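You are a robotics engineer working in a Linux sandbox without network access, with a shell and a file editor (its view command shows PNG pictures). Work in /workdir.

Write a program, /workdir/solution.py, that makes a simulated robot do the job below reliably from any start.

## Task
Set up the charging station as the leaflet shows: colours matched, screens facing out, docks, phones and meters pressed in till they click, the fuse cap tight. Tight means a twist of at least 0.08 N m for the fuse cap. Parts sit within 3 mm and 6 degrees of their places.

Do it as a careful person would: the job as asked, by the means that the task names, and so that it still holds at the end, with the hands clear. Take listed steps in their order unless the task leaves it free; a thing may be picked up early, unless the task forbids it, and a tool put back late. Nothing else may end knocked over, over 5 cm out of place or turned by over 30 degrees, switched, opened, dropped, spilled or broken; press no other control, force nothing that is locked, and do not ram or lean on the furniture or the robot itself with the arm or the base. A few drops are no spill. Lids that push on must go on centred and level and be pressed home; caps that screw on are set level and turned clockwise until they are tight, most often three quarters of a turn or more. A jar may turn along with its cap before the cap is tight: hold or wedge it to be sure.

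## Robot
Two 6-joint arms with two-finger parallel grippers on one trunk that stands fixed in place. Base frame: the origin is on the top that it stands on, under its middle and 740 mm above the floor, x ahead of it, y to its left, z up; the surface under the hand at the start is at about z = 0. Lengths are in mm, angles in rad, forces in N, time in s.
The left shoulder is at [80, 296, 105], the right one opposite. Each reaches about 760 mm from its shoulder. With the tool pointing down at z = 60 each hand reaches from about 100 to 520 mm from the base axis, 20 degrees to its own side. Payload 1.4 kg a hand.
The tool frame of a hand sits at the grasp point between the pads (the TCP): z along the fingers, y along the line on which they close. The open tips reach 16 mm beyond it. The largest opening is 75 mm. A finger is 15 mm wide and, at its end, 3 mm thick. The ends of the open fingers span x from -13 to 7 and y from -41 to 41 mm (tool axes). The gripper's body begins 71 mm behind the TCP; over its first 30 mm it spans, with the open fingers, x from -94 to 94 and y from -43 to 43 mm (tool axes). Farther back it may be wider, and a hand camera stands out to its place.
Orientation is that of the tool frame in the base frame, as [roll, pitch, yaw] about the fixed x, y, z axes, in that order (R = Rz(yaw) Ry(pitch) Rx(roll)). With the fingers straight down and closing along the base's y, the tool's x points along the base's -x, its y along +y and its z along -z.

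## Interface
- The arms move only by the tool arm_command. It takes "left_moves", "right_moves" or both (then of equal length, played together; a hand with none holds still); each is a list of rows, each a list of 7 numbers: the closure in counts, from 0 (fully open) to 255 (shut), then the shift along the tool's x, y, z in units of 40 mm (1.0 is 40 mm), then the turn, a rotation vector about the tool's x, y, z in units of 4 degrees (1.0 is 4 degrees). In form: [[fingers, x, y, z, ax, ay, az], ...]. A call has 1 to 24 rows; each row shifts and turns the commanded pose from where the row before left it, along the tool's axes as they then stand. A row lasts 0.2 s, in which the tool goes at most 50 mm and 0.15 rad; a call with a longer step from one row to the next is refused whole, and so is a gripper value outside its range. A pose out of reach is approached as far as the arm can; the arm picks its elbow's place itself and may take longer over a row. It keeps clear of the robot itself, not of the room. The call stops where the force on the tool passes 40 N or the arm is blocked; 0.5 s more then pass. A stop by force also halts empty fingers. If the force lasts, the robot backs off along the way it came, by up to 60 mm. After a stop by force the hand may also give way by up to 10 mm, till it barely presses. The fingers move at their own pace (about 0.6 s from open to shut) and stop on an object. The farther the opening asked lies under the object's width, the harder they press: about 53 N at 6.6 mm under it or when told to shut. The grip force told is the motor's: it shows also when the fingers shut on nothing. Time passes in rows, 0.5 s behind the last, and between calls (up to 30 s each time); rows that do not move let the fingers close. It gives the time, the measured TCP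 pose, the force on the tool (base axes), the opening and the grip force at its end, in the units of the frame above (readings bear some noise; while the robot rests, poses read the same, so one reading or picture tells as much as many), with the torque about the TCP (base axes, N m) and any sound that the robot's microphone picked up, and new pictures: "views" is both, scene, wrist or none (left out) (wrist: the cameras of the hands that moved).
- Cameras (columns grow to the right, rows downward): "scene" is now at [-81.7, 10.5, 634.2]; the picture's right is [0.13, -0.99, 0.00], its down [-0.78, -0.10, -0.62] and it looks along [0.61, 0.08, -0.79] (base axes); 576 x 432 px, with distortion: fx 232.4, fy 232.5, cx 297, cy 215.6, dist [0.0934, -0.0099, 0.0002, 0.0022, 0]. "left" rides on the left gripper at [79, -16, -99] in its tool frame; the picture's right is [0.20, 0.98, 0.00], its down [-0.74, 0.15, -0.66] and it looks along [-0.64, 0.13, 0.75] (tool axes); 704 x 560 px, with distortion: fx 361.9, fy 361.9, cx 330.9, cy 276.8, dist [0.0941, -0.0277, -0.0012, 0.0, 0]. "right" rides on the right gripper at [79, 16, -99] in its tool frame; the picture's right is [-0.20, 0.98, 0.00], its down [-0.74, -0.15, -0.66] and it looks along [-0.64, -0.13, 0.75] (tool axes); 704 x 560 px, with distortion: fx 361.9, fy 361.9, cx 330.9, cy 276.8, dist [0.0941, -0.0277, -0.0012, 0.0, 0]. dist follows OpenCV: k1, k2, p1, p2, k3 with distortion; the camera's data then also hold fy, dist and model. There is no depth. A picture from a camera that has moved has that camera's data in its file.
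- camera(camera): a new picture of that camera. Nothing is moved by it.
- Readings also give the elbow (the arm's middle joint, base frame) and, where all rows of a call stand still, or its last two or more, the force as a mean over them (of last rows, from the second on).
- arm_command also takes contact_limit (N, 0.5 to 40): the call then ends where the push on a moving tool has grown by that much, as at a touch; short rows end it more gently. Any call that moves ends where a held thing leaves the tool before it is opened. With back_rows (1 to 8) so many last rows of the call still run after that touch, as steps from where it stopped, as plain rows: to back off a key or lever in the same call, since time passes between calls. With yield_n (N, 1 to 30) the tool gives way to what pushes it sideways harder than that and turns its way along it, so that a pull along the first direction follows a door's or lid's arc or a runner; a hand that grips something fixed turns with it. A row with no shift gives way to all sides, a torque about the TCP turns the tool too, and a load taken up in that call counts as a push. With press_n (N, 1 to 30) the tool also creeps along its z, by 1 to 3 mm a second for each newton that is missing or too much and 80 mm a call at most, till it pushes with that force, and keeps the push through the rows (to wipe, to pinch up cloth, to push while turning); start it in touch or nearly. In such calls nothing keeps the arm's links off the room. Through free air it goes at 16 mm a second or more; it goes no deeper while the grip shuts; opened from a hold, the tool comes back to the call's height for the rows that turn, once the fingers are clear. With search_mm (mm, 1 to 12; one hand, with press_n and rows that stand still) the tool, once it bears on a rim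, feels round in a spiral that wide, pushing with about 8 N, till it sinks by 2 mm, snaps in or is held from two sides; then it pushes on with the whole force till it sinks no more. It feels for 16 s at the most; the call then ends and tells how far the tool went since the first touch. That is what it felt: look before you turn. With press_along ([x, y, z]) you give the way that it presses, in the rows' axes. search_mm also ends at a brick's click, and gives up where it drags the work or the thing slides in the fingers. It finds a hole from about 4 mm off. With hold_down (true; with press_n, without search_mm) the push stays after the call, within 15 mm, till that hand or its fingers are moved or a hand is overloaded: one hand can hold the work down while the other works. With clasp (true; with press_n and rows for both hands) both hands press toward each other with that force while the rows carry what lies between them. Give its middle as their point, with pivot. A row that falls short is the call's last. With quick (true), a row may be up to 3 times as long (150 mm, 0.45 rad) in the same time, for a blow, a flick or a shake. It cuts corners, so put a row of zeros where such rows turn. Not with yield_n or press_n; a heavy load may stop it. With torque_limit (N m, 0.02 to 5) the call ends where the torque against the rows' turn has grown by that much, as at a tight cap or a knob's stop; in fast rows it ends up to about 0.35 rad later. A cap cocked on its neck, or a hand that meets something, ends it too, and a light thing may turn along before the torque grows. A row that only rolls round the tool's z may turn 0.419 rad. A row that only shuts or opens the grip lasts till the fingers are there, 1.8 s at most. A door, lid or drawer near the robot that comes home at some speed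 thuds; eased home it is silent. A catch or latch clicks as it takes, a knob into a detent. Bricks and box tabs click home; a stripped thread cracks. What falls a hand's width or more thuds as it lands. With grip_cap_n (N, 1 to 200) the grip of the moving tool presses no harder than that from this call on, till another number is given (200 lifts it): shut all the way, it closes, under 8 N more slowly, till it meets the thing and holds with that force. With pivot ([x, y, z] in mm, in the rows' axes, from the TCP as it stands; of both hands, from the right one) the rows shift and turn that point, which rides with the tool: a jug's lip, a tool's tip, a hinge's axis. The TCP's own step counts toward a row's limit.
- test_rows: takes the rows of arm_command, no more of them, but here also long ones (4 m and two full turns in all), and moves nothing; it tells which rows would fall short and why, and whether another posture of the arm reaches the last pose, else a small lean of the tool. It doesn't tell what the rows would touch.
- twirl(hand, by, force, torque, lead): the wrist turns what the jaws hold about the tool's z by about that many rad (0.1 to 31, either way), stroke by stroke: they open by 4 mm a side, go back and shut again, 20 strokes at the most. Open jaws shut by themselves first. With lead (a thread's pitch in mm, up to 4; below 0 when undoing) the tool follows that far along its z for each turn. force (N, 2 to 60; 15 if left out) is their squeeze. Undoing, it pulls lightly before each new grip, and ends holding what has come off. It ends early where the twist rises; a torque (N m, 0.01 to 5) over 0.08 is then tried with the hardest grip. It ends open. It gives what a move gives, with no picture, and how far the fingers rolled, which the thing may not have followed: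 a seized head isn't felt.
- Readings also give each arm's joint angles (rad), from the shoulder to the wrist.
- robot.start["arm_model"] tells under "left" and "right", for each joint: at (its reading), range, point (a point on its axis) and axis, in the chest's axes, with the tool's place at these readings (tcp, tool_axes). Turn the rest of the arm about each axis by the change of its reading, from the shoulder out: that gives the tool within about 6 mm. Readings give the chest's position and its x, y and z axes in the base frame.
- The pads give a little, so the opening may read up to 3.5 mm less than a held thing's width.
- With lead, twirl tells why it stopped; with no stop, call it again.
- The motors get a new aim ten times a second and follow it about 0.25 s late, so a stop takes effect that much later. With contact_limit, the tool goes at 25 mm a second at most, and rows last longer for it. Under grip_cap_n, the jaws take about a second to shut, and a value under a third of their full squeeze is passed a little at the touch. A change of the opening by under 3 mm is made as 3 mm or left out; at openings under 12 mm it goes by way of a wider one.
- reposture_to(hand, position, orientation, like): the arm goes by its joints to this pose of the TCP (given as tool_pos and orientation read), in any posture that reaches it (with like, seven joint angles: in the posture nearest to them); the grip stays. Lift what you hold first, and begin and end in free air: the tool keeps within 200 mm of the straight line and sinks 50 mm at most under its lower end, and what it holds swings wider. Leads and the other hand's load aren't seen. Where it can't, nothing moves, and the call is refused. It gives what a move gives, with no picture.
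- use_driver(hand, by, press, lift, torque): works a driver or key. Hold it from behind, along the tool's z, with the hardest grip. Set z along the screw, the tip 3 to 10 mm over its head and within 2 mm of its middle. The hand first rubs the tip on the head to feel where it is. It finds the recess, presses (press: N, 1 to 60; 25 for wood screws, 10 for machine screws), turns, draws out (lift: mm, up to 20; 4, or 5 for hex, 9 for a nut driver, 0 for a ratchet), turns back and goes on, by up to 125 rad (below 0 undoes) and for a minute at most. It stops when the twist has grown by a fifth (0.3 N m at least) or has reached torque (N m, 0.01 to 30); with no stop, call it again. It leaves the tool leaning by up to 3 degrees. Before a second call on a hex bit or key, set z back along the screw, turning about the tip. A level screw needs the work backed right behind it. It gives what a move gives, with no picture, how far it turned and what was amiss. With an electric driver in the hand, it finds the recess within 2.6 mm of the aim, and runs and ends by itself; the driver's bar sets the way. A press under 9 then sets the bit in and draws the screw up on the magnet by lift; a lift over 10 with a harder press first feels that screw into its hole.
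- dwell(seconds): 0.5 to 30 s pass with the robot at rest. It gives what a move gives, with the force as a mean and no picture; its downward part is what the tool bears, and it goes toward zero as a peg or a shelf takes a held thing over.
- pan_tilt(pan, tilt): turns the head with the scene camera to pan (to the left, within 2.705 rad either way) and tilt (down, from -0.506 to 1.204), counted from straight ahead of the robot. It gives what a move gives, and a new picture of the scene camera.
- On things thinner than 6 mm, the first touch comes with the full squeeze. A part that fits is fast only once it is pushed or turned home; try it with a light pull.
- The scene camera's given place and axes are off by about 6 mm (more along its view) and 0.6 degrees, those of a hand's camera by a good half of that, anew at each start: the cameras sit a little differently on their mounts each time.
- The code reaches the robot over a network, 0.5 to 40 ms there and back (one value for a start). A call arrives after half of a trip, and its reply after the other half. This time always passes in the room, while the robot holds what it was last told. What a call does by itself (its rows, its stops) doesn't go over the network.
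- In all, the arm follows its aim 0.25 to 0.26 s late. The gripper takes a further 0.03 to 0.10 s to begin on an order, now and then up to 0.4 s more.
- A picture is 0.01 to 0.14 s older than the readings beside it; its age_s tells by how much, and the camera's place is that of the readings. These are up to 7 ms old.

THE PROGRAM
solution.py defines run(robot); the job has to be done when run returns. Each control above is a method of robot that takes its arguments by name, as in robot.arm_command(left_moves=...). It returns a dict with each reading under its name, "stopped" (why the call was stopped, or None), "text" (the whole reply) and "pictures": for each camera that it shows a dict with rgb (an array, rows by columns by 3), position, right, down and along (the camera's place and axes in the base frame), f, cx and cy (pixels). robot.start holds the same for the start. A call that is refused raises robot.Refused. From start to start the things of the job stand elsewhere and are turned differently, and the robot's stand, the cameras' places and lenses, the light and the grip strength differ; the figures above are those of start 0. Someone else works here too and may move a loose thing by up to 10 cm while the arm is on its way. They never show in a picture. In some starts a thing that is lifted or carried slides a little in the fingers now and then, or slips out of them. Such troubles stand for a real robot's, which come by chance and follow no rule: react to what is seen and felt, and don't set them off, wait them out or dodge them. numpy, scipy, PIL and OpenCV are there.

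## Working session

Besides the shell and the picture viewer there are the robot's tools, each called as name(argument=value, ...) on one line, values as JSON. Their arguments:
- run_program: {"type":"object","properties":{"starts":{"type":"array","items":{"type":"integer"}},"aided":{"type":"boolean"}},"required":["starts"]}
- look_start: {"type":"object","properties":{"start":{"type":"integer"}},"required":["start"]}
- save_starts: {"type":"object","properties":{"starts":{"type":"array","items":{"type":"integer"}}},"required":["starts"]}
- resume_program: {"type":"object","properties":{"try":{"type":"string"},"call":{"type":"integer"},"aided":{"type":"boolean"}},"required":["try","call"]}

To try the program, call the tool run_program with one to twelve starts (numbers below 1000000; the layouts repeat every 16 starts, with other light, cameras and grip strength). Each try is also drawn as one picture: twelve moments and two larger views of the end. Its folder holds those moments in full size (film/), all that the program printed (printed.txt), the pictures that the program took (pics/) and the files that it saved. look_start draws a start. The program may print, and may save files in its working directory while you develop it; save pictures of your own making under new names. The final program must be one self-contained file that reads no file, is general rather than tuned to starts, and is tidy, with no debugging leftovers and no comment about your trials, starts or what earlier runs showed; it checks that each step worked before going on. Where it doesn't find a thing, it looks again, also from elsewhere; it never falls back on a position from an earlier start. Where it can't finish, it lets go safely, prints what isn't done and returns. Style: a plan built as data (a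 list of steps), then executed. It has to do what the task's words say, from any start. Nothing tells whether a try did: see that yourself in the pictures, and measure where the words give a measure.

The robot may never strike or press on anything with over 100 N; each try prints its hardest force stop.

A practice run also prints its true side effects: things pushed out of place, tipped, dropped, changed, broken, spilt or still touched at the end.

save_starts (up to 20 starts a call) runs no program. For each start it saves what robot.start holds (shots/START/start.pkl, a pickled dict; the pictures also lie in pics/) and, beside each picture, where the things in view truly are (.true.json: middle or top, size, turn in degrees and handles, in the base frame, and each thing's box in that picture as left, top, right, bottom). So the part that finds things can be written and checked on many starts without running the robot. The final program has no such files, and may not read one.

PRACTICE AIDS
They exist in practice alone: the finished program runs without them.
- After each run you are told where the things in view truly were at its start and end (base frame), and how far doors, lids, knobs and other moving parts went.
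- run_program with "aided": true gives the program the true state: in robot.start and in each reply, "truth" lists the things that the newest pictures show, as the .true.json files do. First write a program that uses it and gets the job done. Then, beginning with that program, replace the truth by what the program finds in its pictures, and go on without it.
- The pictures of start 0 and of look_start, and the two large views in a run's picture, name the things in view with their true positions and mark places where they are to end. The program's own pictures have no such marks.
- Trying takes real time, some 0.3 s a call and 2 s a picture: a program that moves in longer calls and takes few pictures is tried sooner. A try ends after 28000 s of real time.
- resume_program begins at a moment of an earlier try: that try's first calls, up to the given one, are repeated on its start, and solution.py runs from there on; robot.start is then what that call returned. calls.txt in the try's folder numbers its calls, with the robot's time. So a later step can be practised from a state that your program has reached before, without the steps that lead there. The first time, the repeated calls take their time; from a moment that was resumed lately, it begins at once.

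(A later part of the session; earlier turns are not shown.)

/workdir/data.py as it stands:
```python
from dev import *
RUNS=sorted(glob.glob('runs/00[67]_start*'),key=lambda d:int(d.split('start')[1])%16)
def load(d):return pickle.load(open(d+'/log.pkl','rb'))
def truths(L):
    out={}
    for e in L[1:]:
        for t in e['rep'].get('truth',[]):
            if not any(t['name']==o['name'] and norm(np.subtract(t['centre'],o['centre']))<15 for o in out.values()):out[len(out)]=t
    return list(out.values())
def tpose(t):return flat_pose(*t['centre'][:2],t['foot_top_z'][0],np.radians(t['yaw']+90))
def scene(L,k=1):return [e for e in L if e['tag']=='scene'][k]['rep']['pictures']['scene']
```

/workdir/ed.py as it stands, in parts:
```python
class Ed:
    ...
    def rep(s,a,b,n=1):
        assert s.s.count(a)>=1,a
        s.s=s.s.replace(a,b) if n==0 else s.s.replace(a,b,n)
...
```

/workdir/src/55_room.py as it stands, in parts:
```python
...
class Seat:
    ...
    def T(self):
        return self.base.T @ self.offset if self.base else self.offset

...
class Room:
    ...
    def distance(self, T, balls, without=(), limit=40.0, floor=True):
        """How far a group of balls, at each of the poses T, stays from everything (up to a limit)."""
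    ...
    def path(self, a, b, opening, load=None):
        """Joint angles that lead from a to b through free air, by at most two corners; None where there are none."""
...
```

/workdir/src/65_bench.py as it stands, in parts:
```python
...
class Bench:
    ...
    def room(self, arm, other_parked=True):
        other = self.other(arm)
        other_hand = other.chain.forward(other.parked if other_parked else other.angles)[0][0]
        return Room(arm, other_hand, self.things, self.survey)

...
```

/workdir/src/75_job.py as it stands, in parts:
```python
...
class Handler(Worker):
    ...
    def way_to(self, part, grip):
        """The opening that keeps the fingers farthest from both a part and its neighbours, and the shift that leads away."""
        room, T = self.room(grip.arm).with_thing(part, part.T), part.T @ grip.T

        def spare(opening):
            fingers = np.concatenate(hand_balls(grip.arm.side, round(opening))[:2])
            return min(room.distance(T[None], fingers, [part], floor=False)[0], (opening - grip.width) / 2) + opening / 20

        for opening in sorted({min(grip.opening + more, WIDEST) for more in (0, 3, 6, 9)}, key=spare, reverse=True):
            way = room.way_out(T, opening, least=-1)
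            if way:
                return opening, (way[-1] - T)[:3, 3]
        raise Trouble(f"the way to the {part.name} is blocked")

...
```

```bash
cd /workdir && cat src/45_arm.py src/40_chain.py; cat devtail.py | head -120
```

```text
# ---------------------------------------------------------------- moving an arm

# Per joint: N m per rad; the lag by friction in rad, unloaded and per N m; the bend in rad per N m; the play in rad.
STIFFNESS = np.array([78, 78, 78, 10, 10, 10.0])
FRICTION = np.array([[6, 3.6, 3.6, 9.9, 10.5, 10.5], [0, 1.95, 1.95, 3.5, 5, 0]]) / 1000
SAG = np.array([0, 1, 5, 10, 5, 5]) / 1000
BACKLASH = np.array([3.3, 0.8, 0.4, 1.1, 2.4, 2.1]) / 1000
SHOULDER, WRIST = np.array([[0, 1, 0, 0, 0, 0], [0, 0, 0, 1, 1, 0]])
WIDEST = 75.0
PINCH, FINGERTIP = np.array([(-1.0, 0.0, 6.0), (-6.0, 0.0, 15.0)])
PHONE_WEIGHT = 1.3


class Trouble(Exception):
    """Something did not go as planned."""


class Missing(Trouble):
    """A part is nowhere to be seen."""

    def __init__(self, part):
        super().__init__(f"the {part.name} was not found")
        self.part = part


class Arm:
    """One arm. q is what its motors read and told what they were told; errors turn q into the true angles."""

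    def __init__(self, robot, side):
        self.robot, self.side, self.chain = robot, side, Chain(robot.start, side)
        self.errors = np.array([np.zeros(6), SAG, BACKLASH, np.zeros(6)])
        self.slack, self.closure, self.clicked = np.zeros(6), 0.0, False
        self.held = self.in_hand = self.hold_doubt = self.width = None
        self.read(robot.start)
        self.told = self.q.copy()
        self.gains = View(robot.start["pictures"][side]).gains
        self.nominal_mount = inv(self.chain.forward(self.q)[0][0]) @ View(robot.start["pictures"][side]).T
        self.mount, self.mount_support = self.nominal_mount, 0.5
        y, heading = (380, 15) if side == "left" else (-320, 0)
        self.parked = self.solve(pose((220, y, 280), tool_axes(heading, 45)))[0][0]

    def read(self, reply):
        self.reply = reply
        value = lambda name: np.array(reply[f"{self.side}_{name}"], float)
        q = value("joint angles")[JOINTS]
        told = pose(value("tool_pos"), Rotation.from_euler("xyz", value("orientation")).as_matrix())
        T, noise = self.chain.forward(q)[0][0], np.repeat([0.12, 0.0006], 3)
        J = self.chain.jacobian(q)[0] / noise[:, None]
        miss = (gap(T, told).reshape(2, 3) @ T[:3, :3].T).ravel() / noise
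        self.q = q + np.linalg.solve(J.T @ J + np.eye(6) / 0.0006 ** 2, J.T @ miss)
        self.opening = float(value("finger_gap"))

    def load(self, q):
        """Torque of the held part's weight about each joint, in N m."""
        if self.held is None or self.held.kind != "phone":
            return np.zeros_like(np.atleast_2d(q))
        return -PHONE_WEIGHT / 1000 * self.chain.jacobian(q, apply(self.in_hand, self.held.middle))[:, 2]

    def droop(self, q):
        """How far the joints give way to the weight that the motors do not make up for."""
        return (self.load(q) + 0.03 * self.chain.own_weight(q)) / STIFFNESS

    def friction(self, q):
        return FRICTION[0] + FRICTION[1] * abs(self.chain.own_weight(q) + self.load(q))

    @property
    def aim(self):
        """Where the motors would come to rest without friction."""
        return self.told + self.droop(self.told)[0]

    def error_terms(self, q, slack):
        """What each kind of error (offset, sag, backlash, local rest) is multiplied with."""
        q = np.atleast_2d(q)
        return np.stack([np.ones_like(q), self.chain.own_weight(q) + self.load(q), -slack + 0 * q, np.ones_like(q)], 1)

    def true_angles(self, q, slack):
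        return q + (self.error_terms(q, slack) * self.errors).sum(1)

    def motor_angles(self, true, slack=0.0):
        return true - (self.error_terms(true, slack) * self.errors).sum(1)

    @property
    def angles(self):
        return self.true_angles(self.q, self.slack)[0]

    @property
    def tool(self):
        return self.chain.forward(self.angles)[0][0]

    @property
    def foot(self):
        """The point that pushes, in the tool frame."""
        return self.in_hand[:3, 3] if self.held else PINCH

    def blinds(self):
        """What hides things from the hand's camera, as (shape, pose in the hand, margin)."""
        hand = [(finger_shape(round(self.opening)) + PALM, np.eye(4), 1.5)]
        return hand + [(self.held.shape, self.in_hand, 1.5)] if self.held else hand

    def solve(self, T):
        """True joint angles for tool poses, and how far their motors stay from the ends of their ranges."""
        true, margin = self.chain.inverse(T)
        return true, np.minimum(margin + 0.02, self.chain.margin(true - self.errors[0]))

    def send(self, aims, opening=None, look=False, **options):
        """Plays one row for each of the aims. Gives why the arm was stopped, if it was."""
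        aims = np.asarray(aims)
        if opening is not None:
            self.closure = float(np.clip(255 * (1 - opening / WIDEST), 0, 255))
        told = self.chain.limited(aims - self.droop(aims))
        for first in range(0, len(aims), 24):
            part = slice(first, first + 24)
            poses = self.chain.forward(np.r_[[self.told], told[part]])[0]
            rows = [[self.closure, *(gap(A, B) / np.repeat([40, np.radians(4)], 3)).tolist()]
                    for A, B in zip(poses, poses[1:])]
            views = "wrist" if look and part.stop >= len(aims) else "none"
            before = self.q
            self.take(self.robot.arm_command(**{self.side + "_moves": rows}, views=views, **options))
            stopped = self.reply["stopped"] or ("out of reach" if "out of reach" in self.reply["text"] else None)
            self.track_slack(before, [] if stopped else aims[part])
            self.told = self.q.copy() if stopped else told[part][-1]
            if self.has_lost():
                raise Trouble(f"the {self.held.name} slipped out of the hand")
            if stopped:
                return stopped
        return None

    def has_lost(self):
        return self.held is not None and self.opening < self.width - 3.5

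    def track_slack(self, start, aims):
        """Notes on which side of its backlash each joint lies, from how far it has gone since it last turned round."""
        at, way, lag = start, np.zeros(6), self.friction(self.q)[0]
        for aim in aims:
            dragged = np.clip(at, aim - lag, aim + lag)
            back = (dragged - at) * way < 0
            self.slack = np.clip(self.slack + back * (at - start) / BACKLASH, -1, 1)
            start, way, at = np.where(back, at, start), np.where(dragged == at, way, dragged - at), dragged
        self.slack = np.clip(self.slack + (self.q - start) / np.maximum(BACKLASH, 0.0015), -1, 1)

    def take(self, reply):
        self.read(reply)
        heard = " ".join(line for line in reply["text"].lower().splitlines() if line.startswith("heard"))
        for sound in re.findall("snap|click|pop", heard):
            self.clicked = sound != "pop"

    def rows(self, path, pace=1.0):
        """Aims along a path of aims, at a share of full speed, starting and ending gently."""
        path = np.asarray(path)
        pieces = np.maximum(np.ceil(abs(np.diff(path, axis=0)).max(1) / 0.03).astype(int), 1)
        path = np.concatenate([np.linspace(a, b, n, endpoint=False) for a, b, n in zip(path, path[1:], pieces)]
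                              + [path[-1:]])
        T = self.chain.forward(path)[0]
        turn = Rotation.from_matrix(T[:-1, :3, :3].transpose(0, 2, 1) @ T[1:, :3, :3]).magnitude()
        shift, swing = norm(np.diff(T[:, :3, 3], axis=0)), abs(np.diff(path, axis=0)).max(1)
        cost = np.r_[0, np.cumsum(np.max([shift / 45, turn / 0.135, swing / 0.2], 0) + 1e-9)]
        for count in itertools.count(1):
            rising, falling = 0.4 * np.arange(1, count + 1), 0.12 * 2.2 ** np.arange(count)[::-1].clip(0, 9)
            speeds = np.minimum(pace, np.minimum(rising, falling))
            if speeds.sum() >= cost[-1]:
                marks = np.cumsum(speeds) / speeds.sum() * cost[-1]
                return np.stack([np.interp(marks, cost, column) for column in path.T], 1)

    def lead(self, path):
        """Aims for true joint angles: each motor that has to move leads by what friction takes."""
        way, trail, aims = np.zeros(6), self.angles, []
        for true, motor, lag in zip(path, self.motor_angles(path), self.friction(path)):
            moves = abs(true - trail) > 0.0012
            way, trail = np.where(moves, np.sign(true - trail), way), np.where(moves, true, trail)
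            aims.append(np.where(way, motor + way * (lag + self.errors[2]), self.q))
        return np.array(aims)

    def play(self, aims, rest=1, **options):
        """Sends aims, splitting steps that are too long."""
        T = self.chain.forward(np.r_[[self.aim], aims])[0]
        steps = [gap(A, B) for A, B in zip(T, T[1:])]
        counts = [int(max(norm(d[:3]) / 47, norm(d[3:]) / 0.14)) + 1 for d in steps]
        aims = np.concatenate([np.linspace(a, b, n + 1)[1:] for a, b, n in zip([self.aim, *aims], aims, counts)])
        return self.send(np.r_[aims, np.tile(aims[-1], (rest, 1))], **options)

    def follow(self, path, pace=1.0, **options):
        """Moves through true joint angles."""
        return self.play(self.lead(self.rows(np.r_[[self.angles], np.reshape(path, (-1, 6))], 0.85 * pace)), **options)

    def line(self, goal):
        """Joint angles along the tool's straight way to a pose. At a joint's end it leans, but keeps its way."""
        here = self.tool
        count = int(max(norm(gap(here, goal)[:3]) / 12, norm(gap(here, goal)[3:]) / 0.1)) + 1
        T = np.array([between(here, goal, (k + 1) / count) for k in range(count)])
        q, margin = self.solve(T)
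        for _ in range(3 * (margin.min() < 0)):
            q = np.clip(q, *(self.chain.range + self.errors[0][:, None] + (0.01, -0.01)).T)
            miss = (T - self.chain.forward(q)[0])[:, :3] @ np.r_[self.foot, 1]
            q[:, :3] += (np.linalg.pinv(self.chain.jacobian(q, self.foot)[:, :3, :3], 0.1) @ miss[..., None])[..., 0]
        return q

    def comes_free(self, goal, pace, within):
        """Goes straight to a pose. Says whether the hand got at least half way there, and was not held back."""
        far = norm(gap(self.tool, goal)[:3])
        stopped = self.follow(self.line(goal), pace)
        return stopped == "out of reach" or norm(gap(self.tool, goal)[:3]) < max(far / 2, within)

    def reach(self, goal, within=1.5):
        """Goes slowly to a nearby pose, and once more if the pinch is not there."""
        for _ in range(2):
            if self.follow(self.line(goal), 0.2) or norm(apply(goal, PINCH) - apply(self.tool, PINCH)) < within:
                break

    def sight(self, point):
        """The turns of the shoulder and of two wrist joints that bring the foot to a point."""
        J = self.chain.jacobian(self.angles, self.foot)[0, :3] * (SHOULDER + WRIST)
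        return np.linalg.pinv(J) @ (point - apply(self.tool, self.foot))

    def steer(self, point):
        """Turns the wrist until the shoulder alone can lower the foot on to a point."""
        for _ in range(6):
            turn = self.sight(point) * WRIST
            way = np.sign(turn) * (abs(turn) > 0.003)
            if not way.any():
                return
            lag = np.clip((self.aim - self.q) * way, *np.outer((1, 1.6), self.friction(self.q)))
            self.send([self.q + way * (abs(turn) + lag + BACKLASH * (1 - way * self.slack))] * 2)

    def lower(self, point, beyond, **options):
        """Lowers the foot by the shoulder alone, while friction holds the other joints."""
        turn, lag = self.sight(point - beyond * Z), self.friction(self.q)[0]
        return self.play([self.q + (share * turn + lag) * SHOULDER for share in (0.3, 0.55, 0.8, 1)], **options)

    def press(self, true, pushes, **options):
        """Aims at joint angles and so far beyond them that the foot gives each of the pushes in turn.

        A push is a force in N and a twist about the vertical in N m.
        """
        J, lag = self.chain.jacobian(true, self.foot)[0], self.friction(true)
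        torques = np.reshape(pushes, (-1, 4)) @ np.r_[J[:3] / 1000, J[5:]]
        bends = (1 / STIFFNESS + self.errors[1]) * torques + np.tanh(torques / (2 * lag * STIFFNESS)) * lag
        return self.play(self.motor_angles(true) + bends, **options)

    def set_fingers(self, opening, **options):
        return self.send([self.aim], opening, **options)

    def settle(self):
        """Aims the motors where they stand. That ends any push, and the drift that the rows gather."""
        told = self.chain.limited(self.q - self.droop(self.q)[0])
        T = self.chain.forward(told)[0][0]
        try:
            self.take(self.robot.reposture_to(hand=self.side, position=T[:3, 3].tolist(),
                                              orientation=Rotation.from_matrix(T[:3, :3]).as_euler("xyz").tolist(),
                                              like=np.insert(told, 2, 0).tolist()))
            self.told = told
        except self.robot.Refused:
            self.play([self.q])


# ---------------------------------------------------------------- kinematics

JOINTS = [0, 1, 3, 4, 5, 6]
STRAIGHT = 0.3  # an elbow that is bent less than this does not move smoothly


class Chain:
    """The six joints of one arm. Every method takes a stack of joint angles or poses."""

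    def __init__(self, start, side):
        model = start["arm_model"][side]
        axes, origin = np.array(start["chest axes"]), np.array(start["chest position"])
        self.home, self.range = np.array(model["at"])[JOINTS], np.array(model["range"])[JOINTS]
        self.points = np.array(model["point"])[JOINTS] @ axes + origin
        self.axes = unit(np.array(model["axis"])[JOINTS] @ axes)
        self.tool = pose(np.array(model["tcp"]) @ axes + origin,
                         Rotation.from_matrix((np.array(model["tool_axes"]) @ axes).T).as_matrix())
        p, a = self.points, self.axes
        wrist = p[5] + a[5] * ((p[4] - p[5]) @ a[5])
        self.wrist, self.roll_axis = apply(inv(self.tool), wrist), a[5] @ self.tool[:3, :3]
        self.bearing = np.arctan2(-a[1, 0], a[1, 1])
        self.links = [self.in_plane(v, self.bearing) for v in np.diff([*p[:4], wrist], axis=0)]
        self.bend_axis = self.in_plane(a[4], self.bearing)
        self.handed = np.sign(np.cross(a[1], a[5]) @ a[4])

    @staticmethod
    def in_plane(v, bearing):
        return v[..., 0] * np.cos(bearing) + v[..., 1] * np.sin(bearing) - 1j * v[..., 2]

    def forward(self, q):
        """The tool's poses, and a point on each joint's axis with that axis."""
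        q = np.atleast_2d(q)
        R, shift, points, axes = np.eye(3)[None], np.zeros((1, 3)), [], []
        for p, a, angle in zip(self.points, self.axes, (q - self.home).T):
            at = R @ p + shift
            R = R @ rot(a, angle)
            shift = at - R @ p
            points.append(R @ p + shift)
            axes.append(R @ a)
        T = np.tile(np.eye(4), (len(q), 1, 1))
        T[:, :3, :3], T[:, :3, 3] = R, shift
        return T @ self.tool, np.stack(points, 1), np.stack(axes, 1)

    def jacobian(self, q, at=(0, 0, 0)):
        """Shift of a point of the tool and turn of the tool, in base axes, for each joint."""
        T, points, axes = self.forward(q)
        lever = (T[:, :3, :3] @ np.asarray(at, float) + T[:, :3, 3])[:, None] - points
        return np.concatenate([np.cross(axes, lever), axes], 2).transpose(0, 2, 1)

    def own_weight(self, q):
        """Torque of the arm's weight about each joint, in N m."""
        T, p, axes = self.forward(q)
        on_tool = [T[:, :3, :3] @ v + T[:, :3, 3] for v in (self.wrist, self.wrist * (1, 1, 0.55))]
        masses = zip((1.3, 1.0, 0.45, 0.4, 0.7), [(p[:, 1] + p[:, 2]) / 2, (p[:, 2] + p[:, 3]) / 2, p[:, 4], *on_tool])
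        return sum((np.cross(centre[:, None] - p, -9.81e-3 * kg * Z) * axes).sum(2) * (np.arange(6) <= k + 1)
                   for k, (kg, centre) in enumerate(masses))

    def inverse(self, T):
        """Joint angles, elbow up, and by how much they stay within their ranges (below 0: out of reach)."""
        T = np.reshape(T, (-1, 4, 4))
        R, a = T[:, :3, :3], self.axes
        shoulder, upper, fore, hand = self.links
        wrist = T[:, :3, 3] + R @ self.wrist - self.points[0]
        bearing = np.arctan2(wrist[:, 1], wrist[:, 0])
        across = np.stack([-np.sin(bearing), np.cos(bearing), 0 * bearing], 1)
        pitch = np.angle(self.in_plane(self.handed * np.cross(across, R @ self.roll_axis), bearing) / self.bend_axis)
        span = self.in_plane(wrist, bearing) - hand * np.exp(1j * pitch) - shoulder
        cosine = (abs(span) ** 2 - abs(upper) ** 2 - abs(fore) ** 2) / (2 * abs(upper * fore))
        crook = np.arccos(np.clip(cosine, -1, 1))
        elbow = crook - np.angle(fore / upper)
        lift = np.angle(span / (upper + fore * np.exp(1j * elbow)))
        swing = bearing - self.bearing
        rest = (rot(Z, swing) @ rot(a[1], pitch)).transpose(0, 2, 1) @ R @ self.tool[:3, :3].T
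        v = rest @ a[5]
        bend = np.arctan2(v @ np.cross(a[4], a[5]), v @ a[5])
        v = rot(a[4], -bend) @ rest @ a[4]
        roll = np.arctan2(v @ np.cross(a[5], a[4]), v @ a[4])
        q = self.home + np.stack([swing * a[0, 2], lift, elbow, pitch - lift - elbow, bend, roll], 1)
        q = self.range.mean(1) + wrap(q - self.range.mean(1))
        return q, np.minimum(self.margin(q), 0.4 * (crook - STRAIGHT) + np.minimum(1 - abs(cosine), 0))

    def margin(self, q):
        return np.minimum(q - self.range[:, 0], self.range[:, 1] - q).min(-1)

    def crook(self, q):
        """How far the elbow is bent."""
        return q[..., 2] - self.home[2] + np.angle(self.links[2] / self.links[1])

    def limited(self, q):
        """Joint angles within their ranges, with the arm drawn in where the elbow would be all but straight."""
        q = q + np.maximum(STRAIGHT - 0.07 - self.crook(q), 0)[..., None] * (0, -0.5, 1, -0.5, 0, 0)
        return np.clip(q, self.range[:, 0] + 0.004, self.range[:, 1] - 0.004)


def tool_axes(yaw, tilt):
    """Fingers down, heading along yaw and tipped forward by tilt (both in degrees)."""
    return rot(Z, np.radians(yaw)) @ rot(Y, -np.radians(tilt)) @ DOWN

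# ---- dev only
import pickle,os,sys,time,traceback
np.set_printoptions(precision=2,suppress=True,linewidth=200)
_src=open('/workdir/dev.py').read();exec(_src[_src.index('def show'):_src.index('from mont')])
DEV=dict(clock=0,n=0,job=None,log=None,pic=0,last=None,img=True)
def say(*a):
    print('%6.1f #%d'%(DEV['clock'],DEV['n']),*a,file=DEV['log'],flush=True)
class Tap:
    def __init__(s,r):
        s.r=r;s.start=r.start;s.Refused=r.Refused;s.f=open('tape.pkl','wb') if not isinstance(r,Replay) else None
        if s.f:pickle.dump(r.start,s.f)
    def __getattr__(s,name):
        def call(**k):
            rep=getattr(s.r,name)(**k);DEV['n']+=1;DEV['clock']=rep.get('clock',DEV['clock']);DEV['last']=rep
            if s.f:
                r2=dict(rep);r2['pictures']={c:{**p,'rgb':cv2.imencode('.png',np.asarray(p['rgb']),[16,1])[1]} for c,p in (rep.get('pictures') or {}).items()};pickle.dump((name,k,r2),s.f);s.f.flush()
            extra=[l for l in rep.get('text','').splitlines() if not l.startswith(('left','right','clock','chest','head','stops so far'))]
            if (extra or rep.get('stopped')) and name!='camera':say('   TEXT',name,rep.get('stopped'),extra)
            return rep
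        return call
class Replay:
    class Refused(Exception):pass
    def __init__(s,d):s.f=open(d+'/tape.pkl','rb');s.start=pickle.load(s.f)
    def __getattr__(s,name):
        def call(**k):
            n,k0,rep=pickle.load(s.f);assert n==name,(n,name)
            for p in rep['pictures'].values():p['rgb']=cv2.imdecode(p['rgb'],1)
            return rep
        return call
exec(open('/workdir/snap.py').read())
def snapshot(j):
    if DEV['img']:os.makedirs('snap',exist_ok=True);snap_dump(j,'snap/%d.pkl'%DEV['n'])
def resume(d,n,live):
    j=snap_load('/workdir/runs/%s/snap/%d.pkl'%(d,n),globals(),live);say('RESUMED')
    for a in j.arms:a.read(a.reply)
    return j
_print=print
def print(*a,**k):
    if 'file' in k:return _print(*a,**k)
    say('TROUBLE',*a)
    if os.path.exists('/workdir/exp.py') and 'slipped' in str(a):return
    if a not in DEV.setdefault('said',[]):DEV['said'].append(a);_print(*a,**k)
def before(cls,name,fn):
    old=getattr(cls,name)
    def new(self,*a,**k):fn(self,*a,**k);return old(self,*a,**k)
    setattr(cls,name,new)
before(Job,'attempt',lambda j,st:(say('STEP',st.what),snapshot(j)))
before(Job,'recover',lambda j:snapshot(j))
before(Handler,'route',lambda j,*a:snapshot(j))
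before(Handler,'place',lambda j,*a:snapshot(j))
def _lost(j,part,place):
    say('LOST',part.name,place[:3,3]);os.path.exists('/workdir/exp.py') or _print('LOST',part.name,place[:3,3].round(),'#%d'%DEV['n'])

before(Job,'lost',_lost)
def wrap_method(cls,name,after):
    old=getattr(cls,name)
    def new(self,*a,**k):
        r=old(self,*a,**k);after(self,r,*a,**k);return r
    setattr(cls,name,new)
FITS=[]
Arm.force=property(lambda a:np.array(a.reply[a.side+'_contact_force']))
_E=Edges.__init__
def _ei(s,*a,**k):_E(s,*a,**k);DEV['edges']=s
Edges.__init__=_ei
def _acc(b,r,v,t,f):
    FITS.append((v,f))
    if f.count>=6:say('   fit',t.name,'ok' if r else 'NO',f.count,'%.2f'%f.support,gap(f.guess,f.T)*np.repeat([1,57.3],3))
wrap_method(Bench,'accept',_acc)
_F=Fit.__init__
def _fi(s,*a,**k):_F(s,*a,**k);s.edges=DEV['edges'];DEV['fits']=DEV.get('fits',[])[-1:]+[s]
Fit.__init__=_fi
def _held(b,r,v):
    f=DEV['fits'][-1] if DEV['fits'][-1].shape is not DEV['fits'][-2].shape or DEV['fits'][-1].view is not DEV['fits'][-2].view or DEV['fits'][-1].support>max(.7,DEV['fits'][-2].support+.08) else DEV['fits'][-2];FITS.append((v,f));say('   held',len(v.blinds)>1,f.count,'%.2f'%f.support,gap(f.guess,f.T)*np.repeat([1,57.3],3))
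wrap_method(Bench,'see_held',_held)
def flush_pics():
    if FITS and DEV['img']:
        v=FITS[0][0];os.makedirs('dbg',exist_ok=True);cv2.imwrite('dbg/%04d.jpg'%v.n,show(v,[f for _,f in FITS],flip=v.arm is not None),[1,92])
    FITS.clear()
_V=Survey.view
def _view(s,p,arm=None):
    flush_pics();v=_V(s,p,arm);v.n=DEV['n'];return v
Survey.view=_view
wrap_method(Handler,'look_at',lambda j,r,a,s:say('  miss',r*np.repeat([1,57.3],3),'depth',s.depth,'F',a.force))
def _rt(j,r,ps,s,*a):p=r[0];say('ROUTE',p.name,p.T[:3,3],'%.0f'%np.degrees(yaw_of(p.T)),[(g.arm.side,'t%.0f z%.0f w%.0f'%(np.degrees(np.arccos(-g.T[2,2])),apply(g.T,PINCH)[2],g.width),s.T[:2,3]) for g,s in r[1]])
wrap_method(Handler,'route',_rt)
def _fol(a,r,path,pace=1,**k):
    want=np.reshape(path,(-1,6))[-1];T=a.chain.forward(want)[0][0];pt=a.in_hand[:3,3] if a.held else PINCH
    say('    move',a.side[0],pace,'err',apply(a.tool,pt)-apply(T,pt),'dq',((a.angles-want)*1000).round(),'lag',((a.aim-a.q)*1000).round(),r or '')
wrap_method(Arm,'follow',_fol)
wrap_method(Arm,'press',lambda a,r,g,f,**k:say('    wiggle' if len(f)>11 else '    press',-f[:,2].min(),apply(a.tool,a.foot)-apply(a.chain.forward(g)[0][0],a.foot),'F',a.force,r or ''))
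wrap_method(Arm,'sight',lambda a,r,p:say('      sight',(r*1000)[[1,3,4]].round(),apply(a.tool,a.foot)-p))
wrap_method(Arm,'lower',lambda a,r,p,b,**k:say('    lower',apply(a.tool,a.foot)-p,'F',a.force))
wrap_method(Arm,'set_fingers',lambda a,r,o,**k:say('    fingers',o,a.opening,a.reply[a.side+'_grip_force']))
wrap_method(Job,'stroke',lambda j,r,a,*x:say('STROKE',r,a.reply[a.side+'_moment']))
_run=run
def run(robot):
    DEV['log']=open('log.txt','w');t0=time.process_time();robot=Tap(robot)
    try:
        if os.path.exists('/workdir/exp.py'):
            open('exp.py','w').write(open('/workdir/exp.py').read());exec(open('/workdir/exp.py').read(),globals());experiment(robot,int(os.getcwd().split('start')[-1]))
        else:_run(robot)
    except Exception:
        say(traceback.format_exc());print(traceback.format_exc()[-400:])
    flush_pics();print('clock %.0f calls %d cpu %.0f'%(DEV['clock'],DEV['n'],time.process_time()-t0))
```

```bash
cd /workdir && cat > /tmp/e.py <<'EOF'
import sys; sys.path.insert(0,'/workdir')
from ed import Ed
with Ed('75_job.py') as e:
    e.rep('"""The opening that keeps the fingers farthest from both a part and its neighbours, and the shift that leads away."""','"""The opening that keeps the fingers farthest from a part and its neighbours, and the shift that leads away."""')
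    e.rep('''            return min(room.distance(T[None], fingers, [part], floor=False)[0], (opening - grip.width) / 2) + opening / 20
''','''            outside = room.distance(T[None], fingers, [part], floor=False)[0]
            return min(outside, (opening - grip.width) / 2) + opening / 20
''')
EOF
python /tmp/e.py && python build.py && awk 'length>120 {print FILENAME": "FNR}' src/*.py; cat plantest.py | head -60; (time python plantest.py 0 4 7) 2>&1 | tail -70 | cut -c1-200
```

```text
2562 lines
from data import *
LAY=pickle.load(open('layouts.pkl','rb'))
def world(d):
    L=load(d)
    class R:start=L[0]['rep']
    b=Job(R);lay=LAY[d];z=np.zeros((6,6))
    b.survey.put(b.station,flat_pose(*lay['S'][:3,3]),z);b.survey.put(b.leaflet,lay['leaflet'],z)
    for k in RACKS:b.put(b.racks[k],lay[k],z)
    for ph,f in zip(b.phones.values(),(1,3,0,2)):b.seat(ph,Seat(b.racks['phone'],pose(RACKS['phone'][1][f]),24,SLOT_PLAY['phone']))
    for c in BAYS:b.put(b.docks[c],lay[c],z)
    b.put(b.cap,lay['dark'],z)
    for a in b.arms:a.q=a.parked
    return b
def desc(part,T,g):
    W=T@g.T;return '%s%.0f'%(g.arm.side[0],np.degrees(np.arccos(-W[2,2])))
if __name__=='__main__':
  for k in map(int,sys.argv[1:]):
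    d=RUNS[k];b=world(d);t0=time.time();print('==',k,b.station.T[:2,3].round())
    ff=lambda k:sorted(BAYS,key=lambda c:-norm(b.seats[k,c].T[:3,3]-b.racks[k].T[:3,3]))
    steps=[([b.fuse],b.seats['fuse']),([b.cap],b.seats['cap'])]+[(b.rests,b.seats['rest',c]) for c in ff('rest')]+[([b.docks[c]],b.seats['dock',c]) for c in BAYS]+[([b.phones[c]],b.seats['phone',c]) for c in ('green','red','blue','yellow')]+[(b.meters,b.seats['meter',c]) for c in ff('meter')]
    o=[]
    for parts,seat in steps:
        if parts is b.rests and not b.occupant(b.seats['rest',ff('rest')[0]]):
            for c,dk in b.docks.items():
                x,y,_=apply(inv(b.station.T),dk.T[:3,3])
                if x>60 and -230<y<200:
                    _,legs=b.route([dk],b.seats['dock',c],2);o.append('fetch '+desc(dk,dk.T,legs[0][0]));b.seat(dk,legs[0][1])
        t1=time.time();parts=[p for p in parts if p.seat.base is not b.station];part=parts[0]
        try:
            part,legs=b.route(parts,seat);T=part.T;txt=[]
            for g,s in legs:txt.append(desc(part,T,g));T=s.T
        except Trouble as e:txt=['NONE']
        b.seat(part,seat);o.append(part.kind[:2]+str(parts.index(part))*(len(parts)>1)+':'+'+'.join(txt)+('(%.0fs)'%(time.time()-t1) if time.time()-t1>3 else ''))
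    print(' '.join(o),'%.0f s'%(time.time()-t0),flush=True)
== 0 [409.  42.]
fu:r20 ca:r20 re0:r60 re0:r44 re0:r32 re:r28 do:r24+l32 do:l32+l32 do:l32 do:l32 ph:l36 ph:l28 ph:l48 ph:l32 me0:l36 me0:l36 me1:r36 me:r36 5 s
== 4 [415. 141.]
fu:r20 ca:r20 re1:l52 re1:l60 re0:r36+l32 re:r36 do:l32 do:l44+l32 do:l4+l32 do:r16+l32 ph:l28 ph:l24 ph:l32 ph:l32 me0:l32 me0:l36 me0:l36 me:r36 4 s
== 7 [408. 193.]
fu:l20 ca:l24 re0:r44+l28 re0:r44+l28 re0:r60 re:r44 do:l24+l32 do:l32 do:l32+l32 do:r20+l32 ph:l28 ph:l28 ph:l32 ph:l32 me0:l28 me0:l32 me0:l36 me:l36 5 s

real	0m14.239s
user	0m14.119s
sys	0m0.116s
```

```bash
cd /workdir && (python plantest.py 1 2 3 5 6 8 & python plantest.py 9 10 11 12 13 14 > /tmp/p2.txt; wait; cat /tmp/p2.txt) 2>&1 | cut -c1-220; ls exp.py 2>&1
```

```text
== 1 [409.  -8.]
fu:r20 ca:r16 re0:r52 re0:r36 re0:r28 re:r28 do:l32 do:l32 do:l36+r32 do:r32 ph:l40 ph:l28 ph:l60 ph:l32 me0:r40 me0:r36 me1:r32 me:r32 4 s
== 2 [358.  92.]
fu:r16 ca:r16 re0:r28+l28 re0:r48 re0:r32 re:r28 do:r28+l32 do:l32 do:r32 do:l32+l32 ph:l28 ph:l24 ph:l32 ph:l32 me1:l24 me1:r40 me1:r36 me:l24+r36 4 s
== 3 [408.  92.]
fu:r20 ca:r16 fetch l20 re0:r28+l36 re0:r56 re0:r40 re:r32 do:r28+l32 do:l32+l36 do:l32 do:l32+r32 ph:l28 ph:l24 ph:l40 ph:l32 me0:l36 me0:l36 me1:r36 me:r36 6 s
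== 5 [409.  43.]
fu:r20 ca:r12 re0:r32+l32 re0:r44 re0:r32 re:r28 do:l32+l32 do:r40 do:l32 do:r32 ph:l36 ph:l28 ph:l48 ph:l32 me0:l36 me0:l36 me0:r36 me:r36 4 s
== 6 [408.  93.]
fu:r20 ca:r20 re0:r28+l36 re0:r56 re0:r40 re:r32 do:l32 do:l28+l32 do:r20+l32 do:l32+r32 ph:l32 ph:l24 ph:l36 ph:l32 me0:l36 me0:l36 me0:l36 me:r36 5 s
== 8 [358.  93.]
fu:r20 ca:r16 re0:r28+l28 re0:r48 re0:r32 re:r28 do:r28+l32 do:l32 do:l28+l32 do:l32+l32 ph:l28 ph:l24 ph:l32 ph:l32 me0:l28 me0:r40 me0:r36 me:r32 5 s
== 9 [407.  -7.]
fu:r20 ca:r16 re1:r52 re0:r36 re0:r28 re:r28 do:l20+r40 do:r36 do:l40 do:l48 ph:l40 ph:l28 ph:l60 ph:l32 me0:r40 me0:r36 me1:r28 me:r28 4 s
== 10 [410.  -7.]
fu:r20 ca:r16 re0:r48 re0:r36 re0:r32 re:r32 do:l32 do:r24+l32 do:r28+r32 do:l32+r32 ph:l36 ph:l28 ph:l60 ph:l32 me0:r40 me2:r36 me1:r32 me:r32 6 s
== 11 [409.  92.]
fu:r20 ca:r20 re0:r28+l36 re0:r56 re0:r40 re:r32 do:r36+l32 do:l28+l32 do:l32 do:l32 ph:l32 ph:l24 ph:l36 ph:l32 me0:l36 me0:l36 me0:r36 me:r36 4 s
== 12 [409.  94.]
fu:r20 ca:r20 fetch r20 re0:r32+l36 re0:r56 re0:r40 re:r32 do:l28+l32 do:l32+l32 do:l44 do:r36 ph:l28 ph:l24 ph:l36 ph:l32 me0:l36 me0:l36 me0:l36 me:r36 5 s
== 13 [411.  -7.]
fu:r16 ca:r16 re2:r52 re0:r36 re0:r28 re:r28 do:l32 do:l32+r36 do:r32 do:r32 ph:l40 ph:l28 ph:l60 ph:l32 me0:l36 me0:r36 me0:r32 me:r32 4 s
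== 14 [409. 193.]
fu:r24 ca:l20 re0:r44+l28 re0:r44+l28 re0:r60 re:r44 do:l32 do:l28+l32 do:l36+l32 do:l32 ph:l28 ph:l28 ph:l32 ph:l36 me0:l28 me0:l32 me0:l36 me:l36 5 s
ls: cannot access 'exp.py': No such file or directory
```

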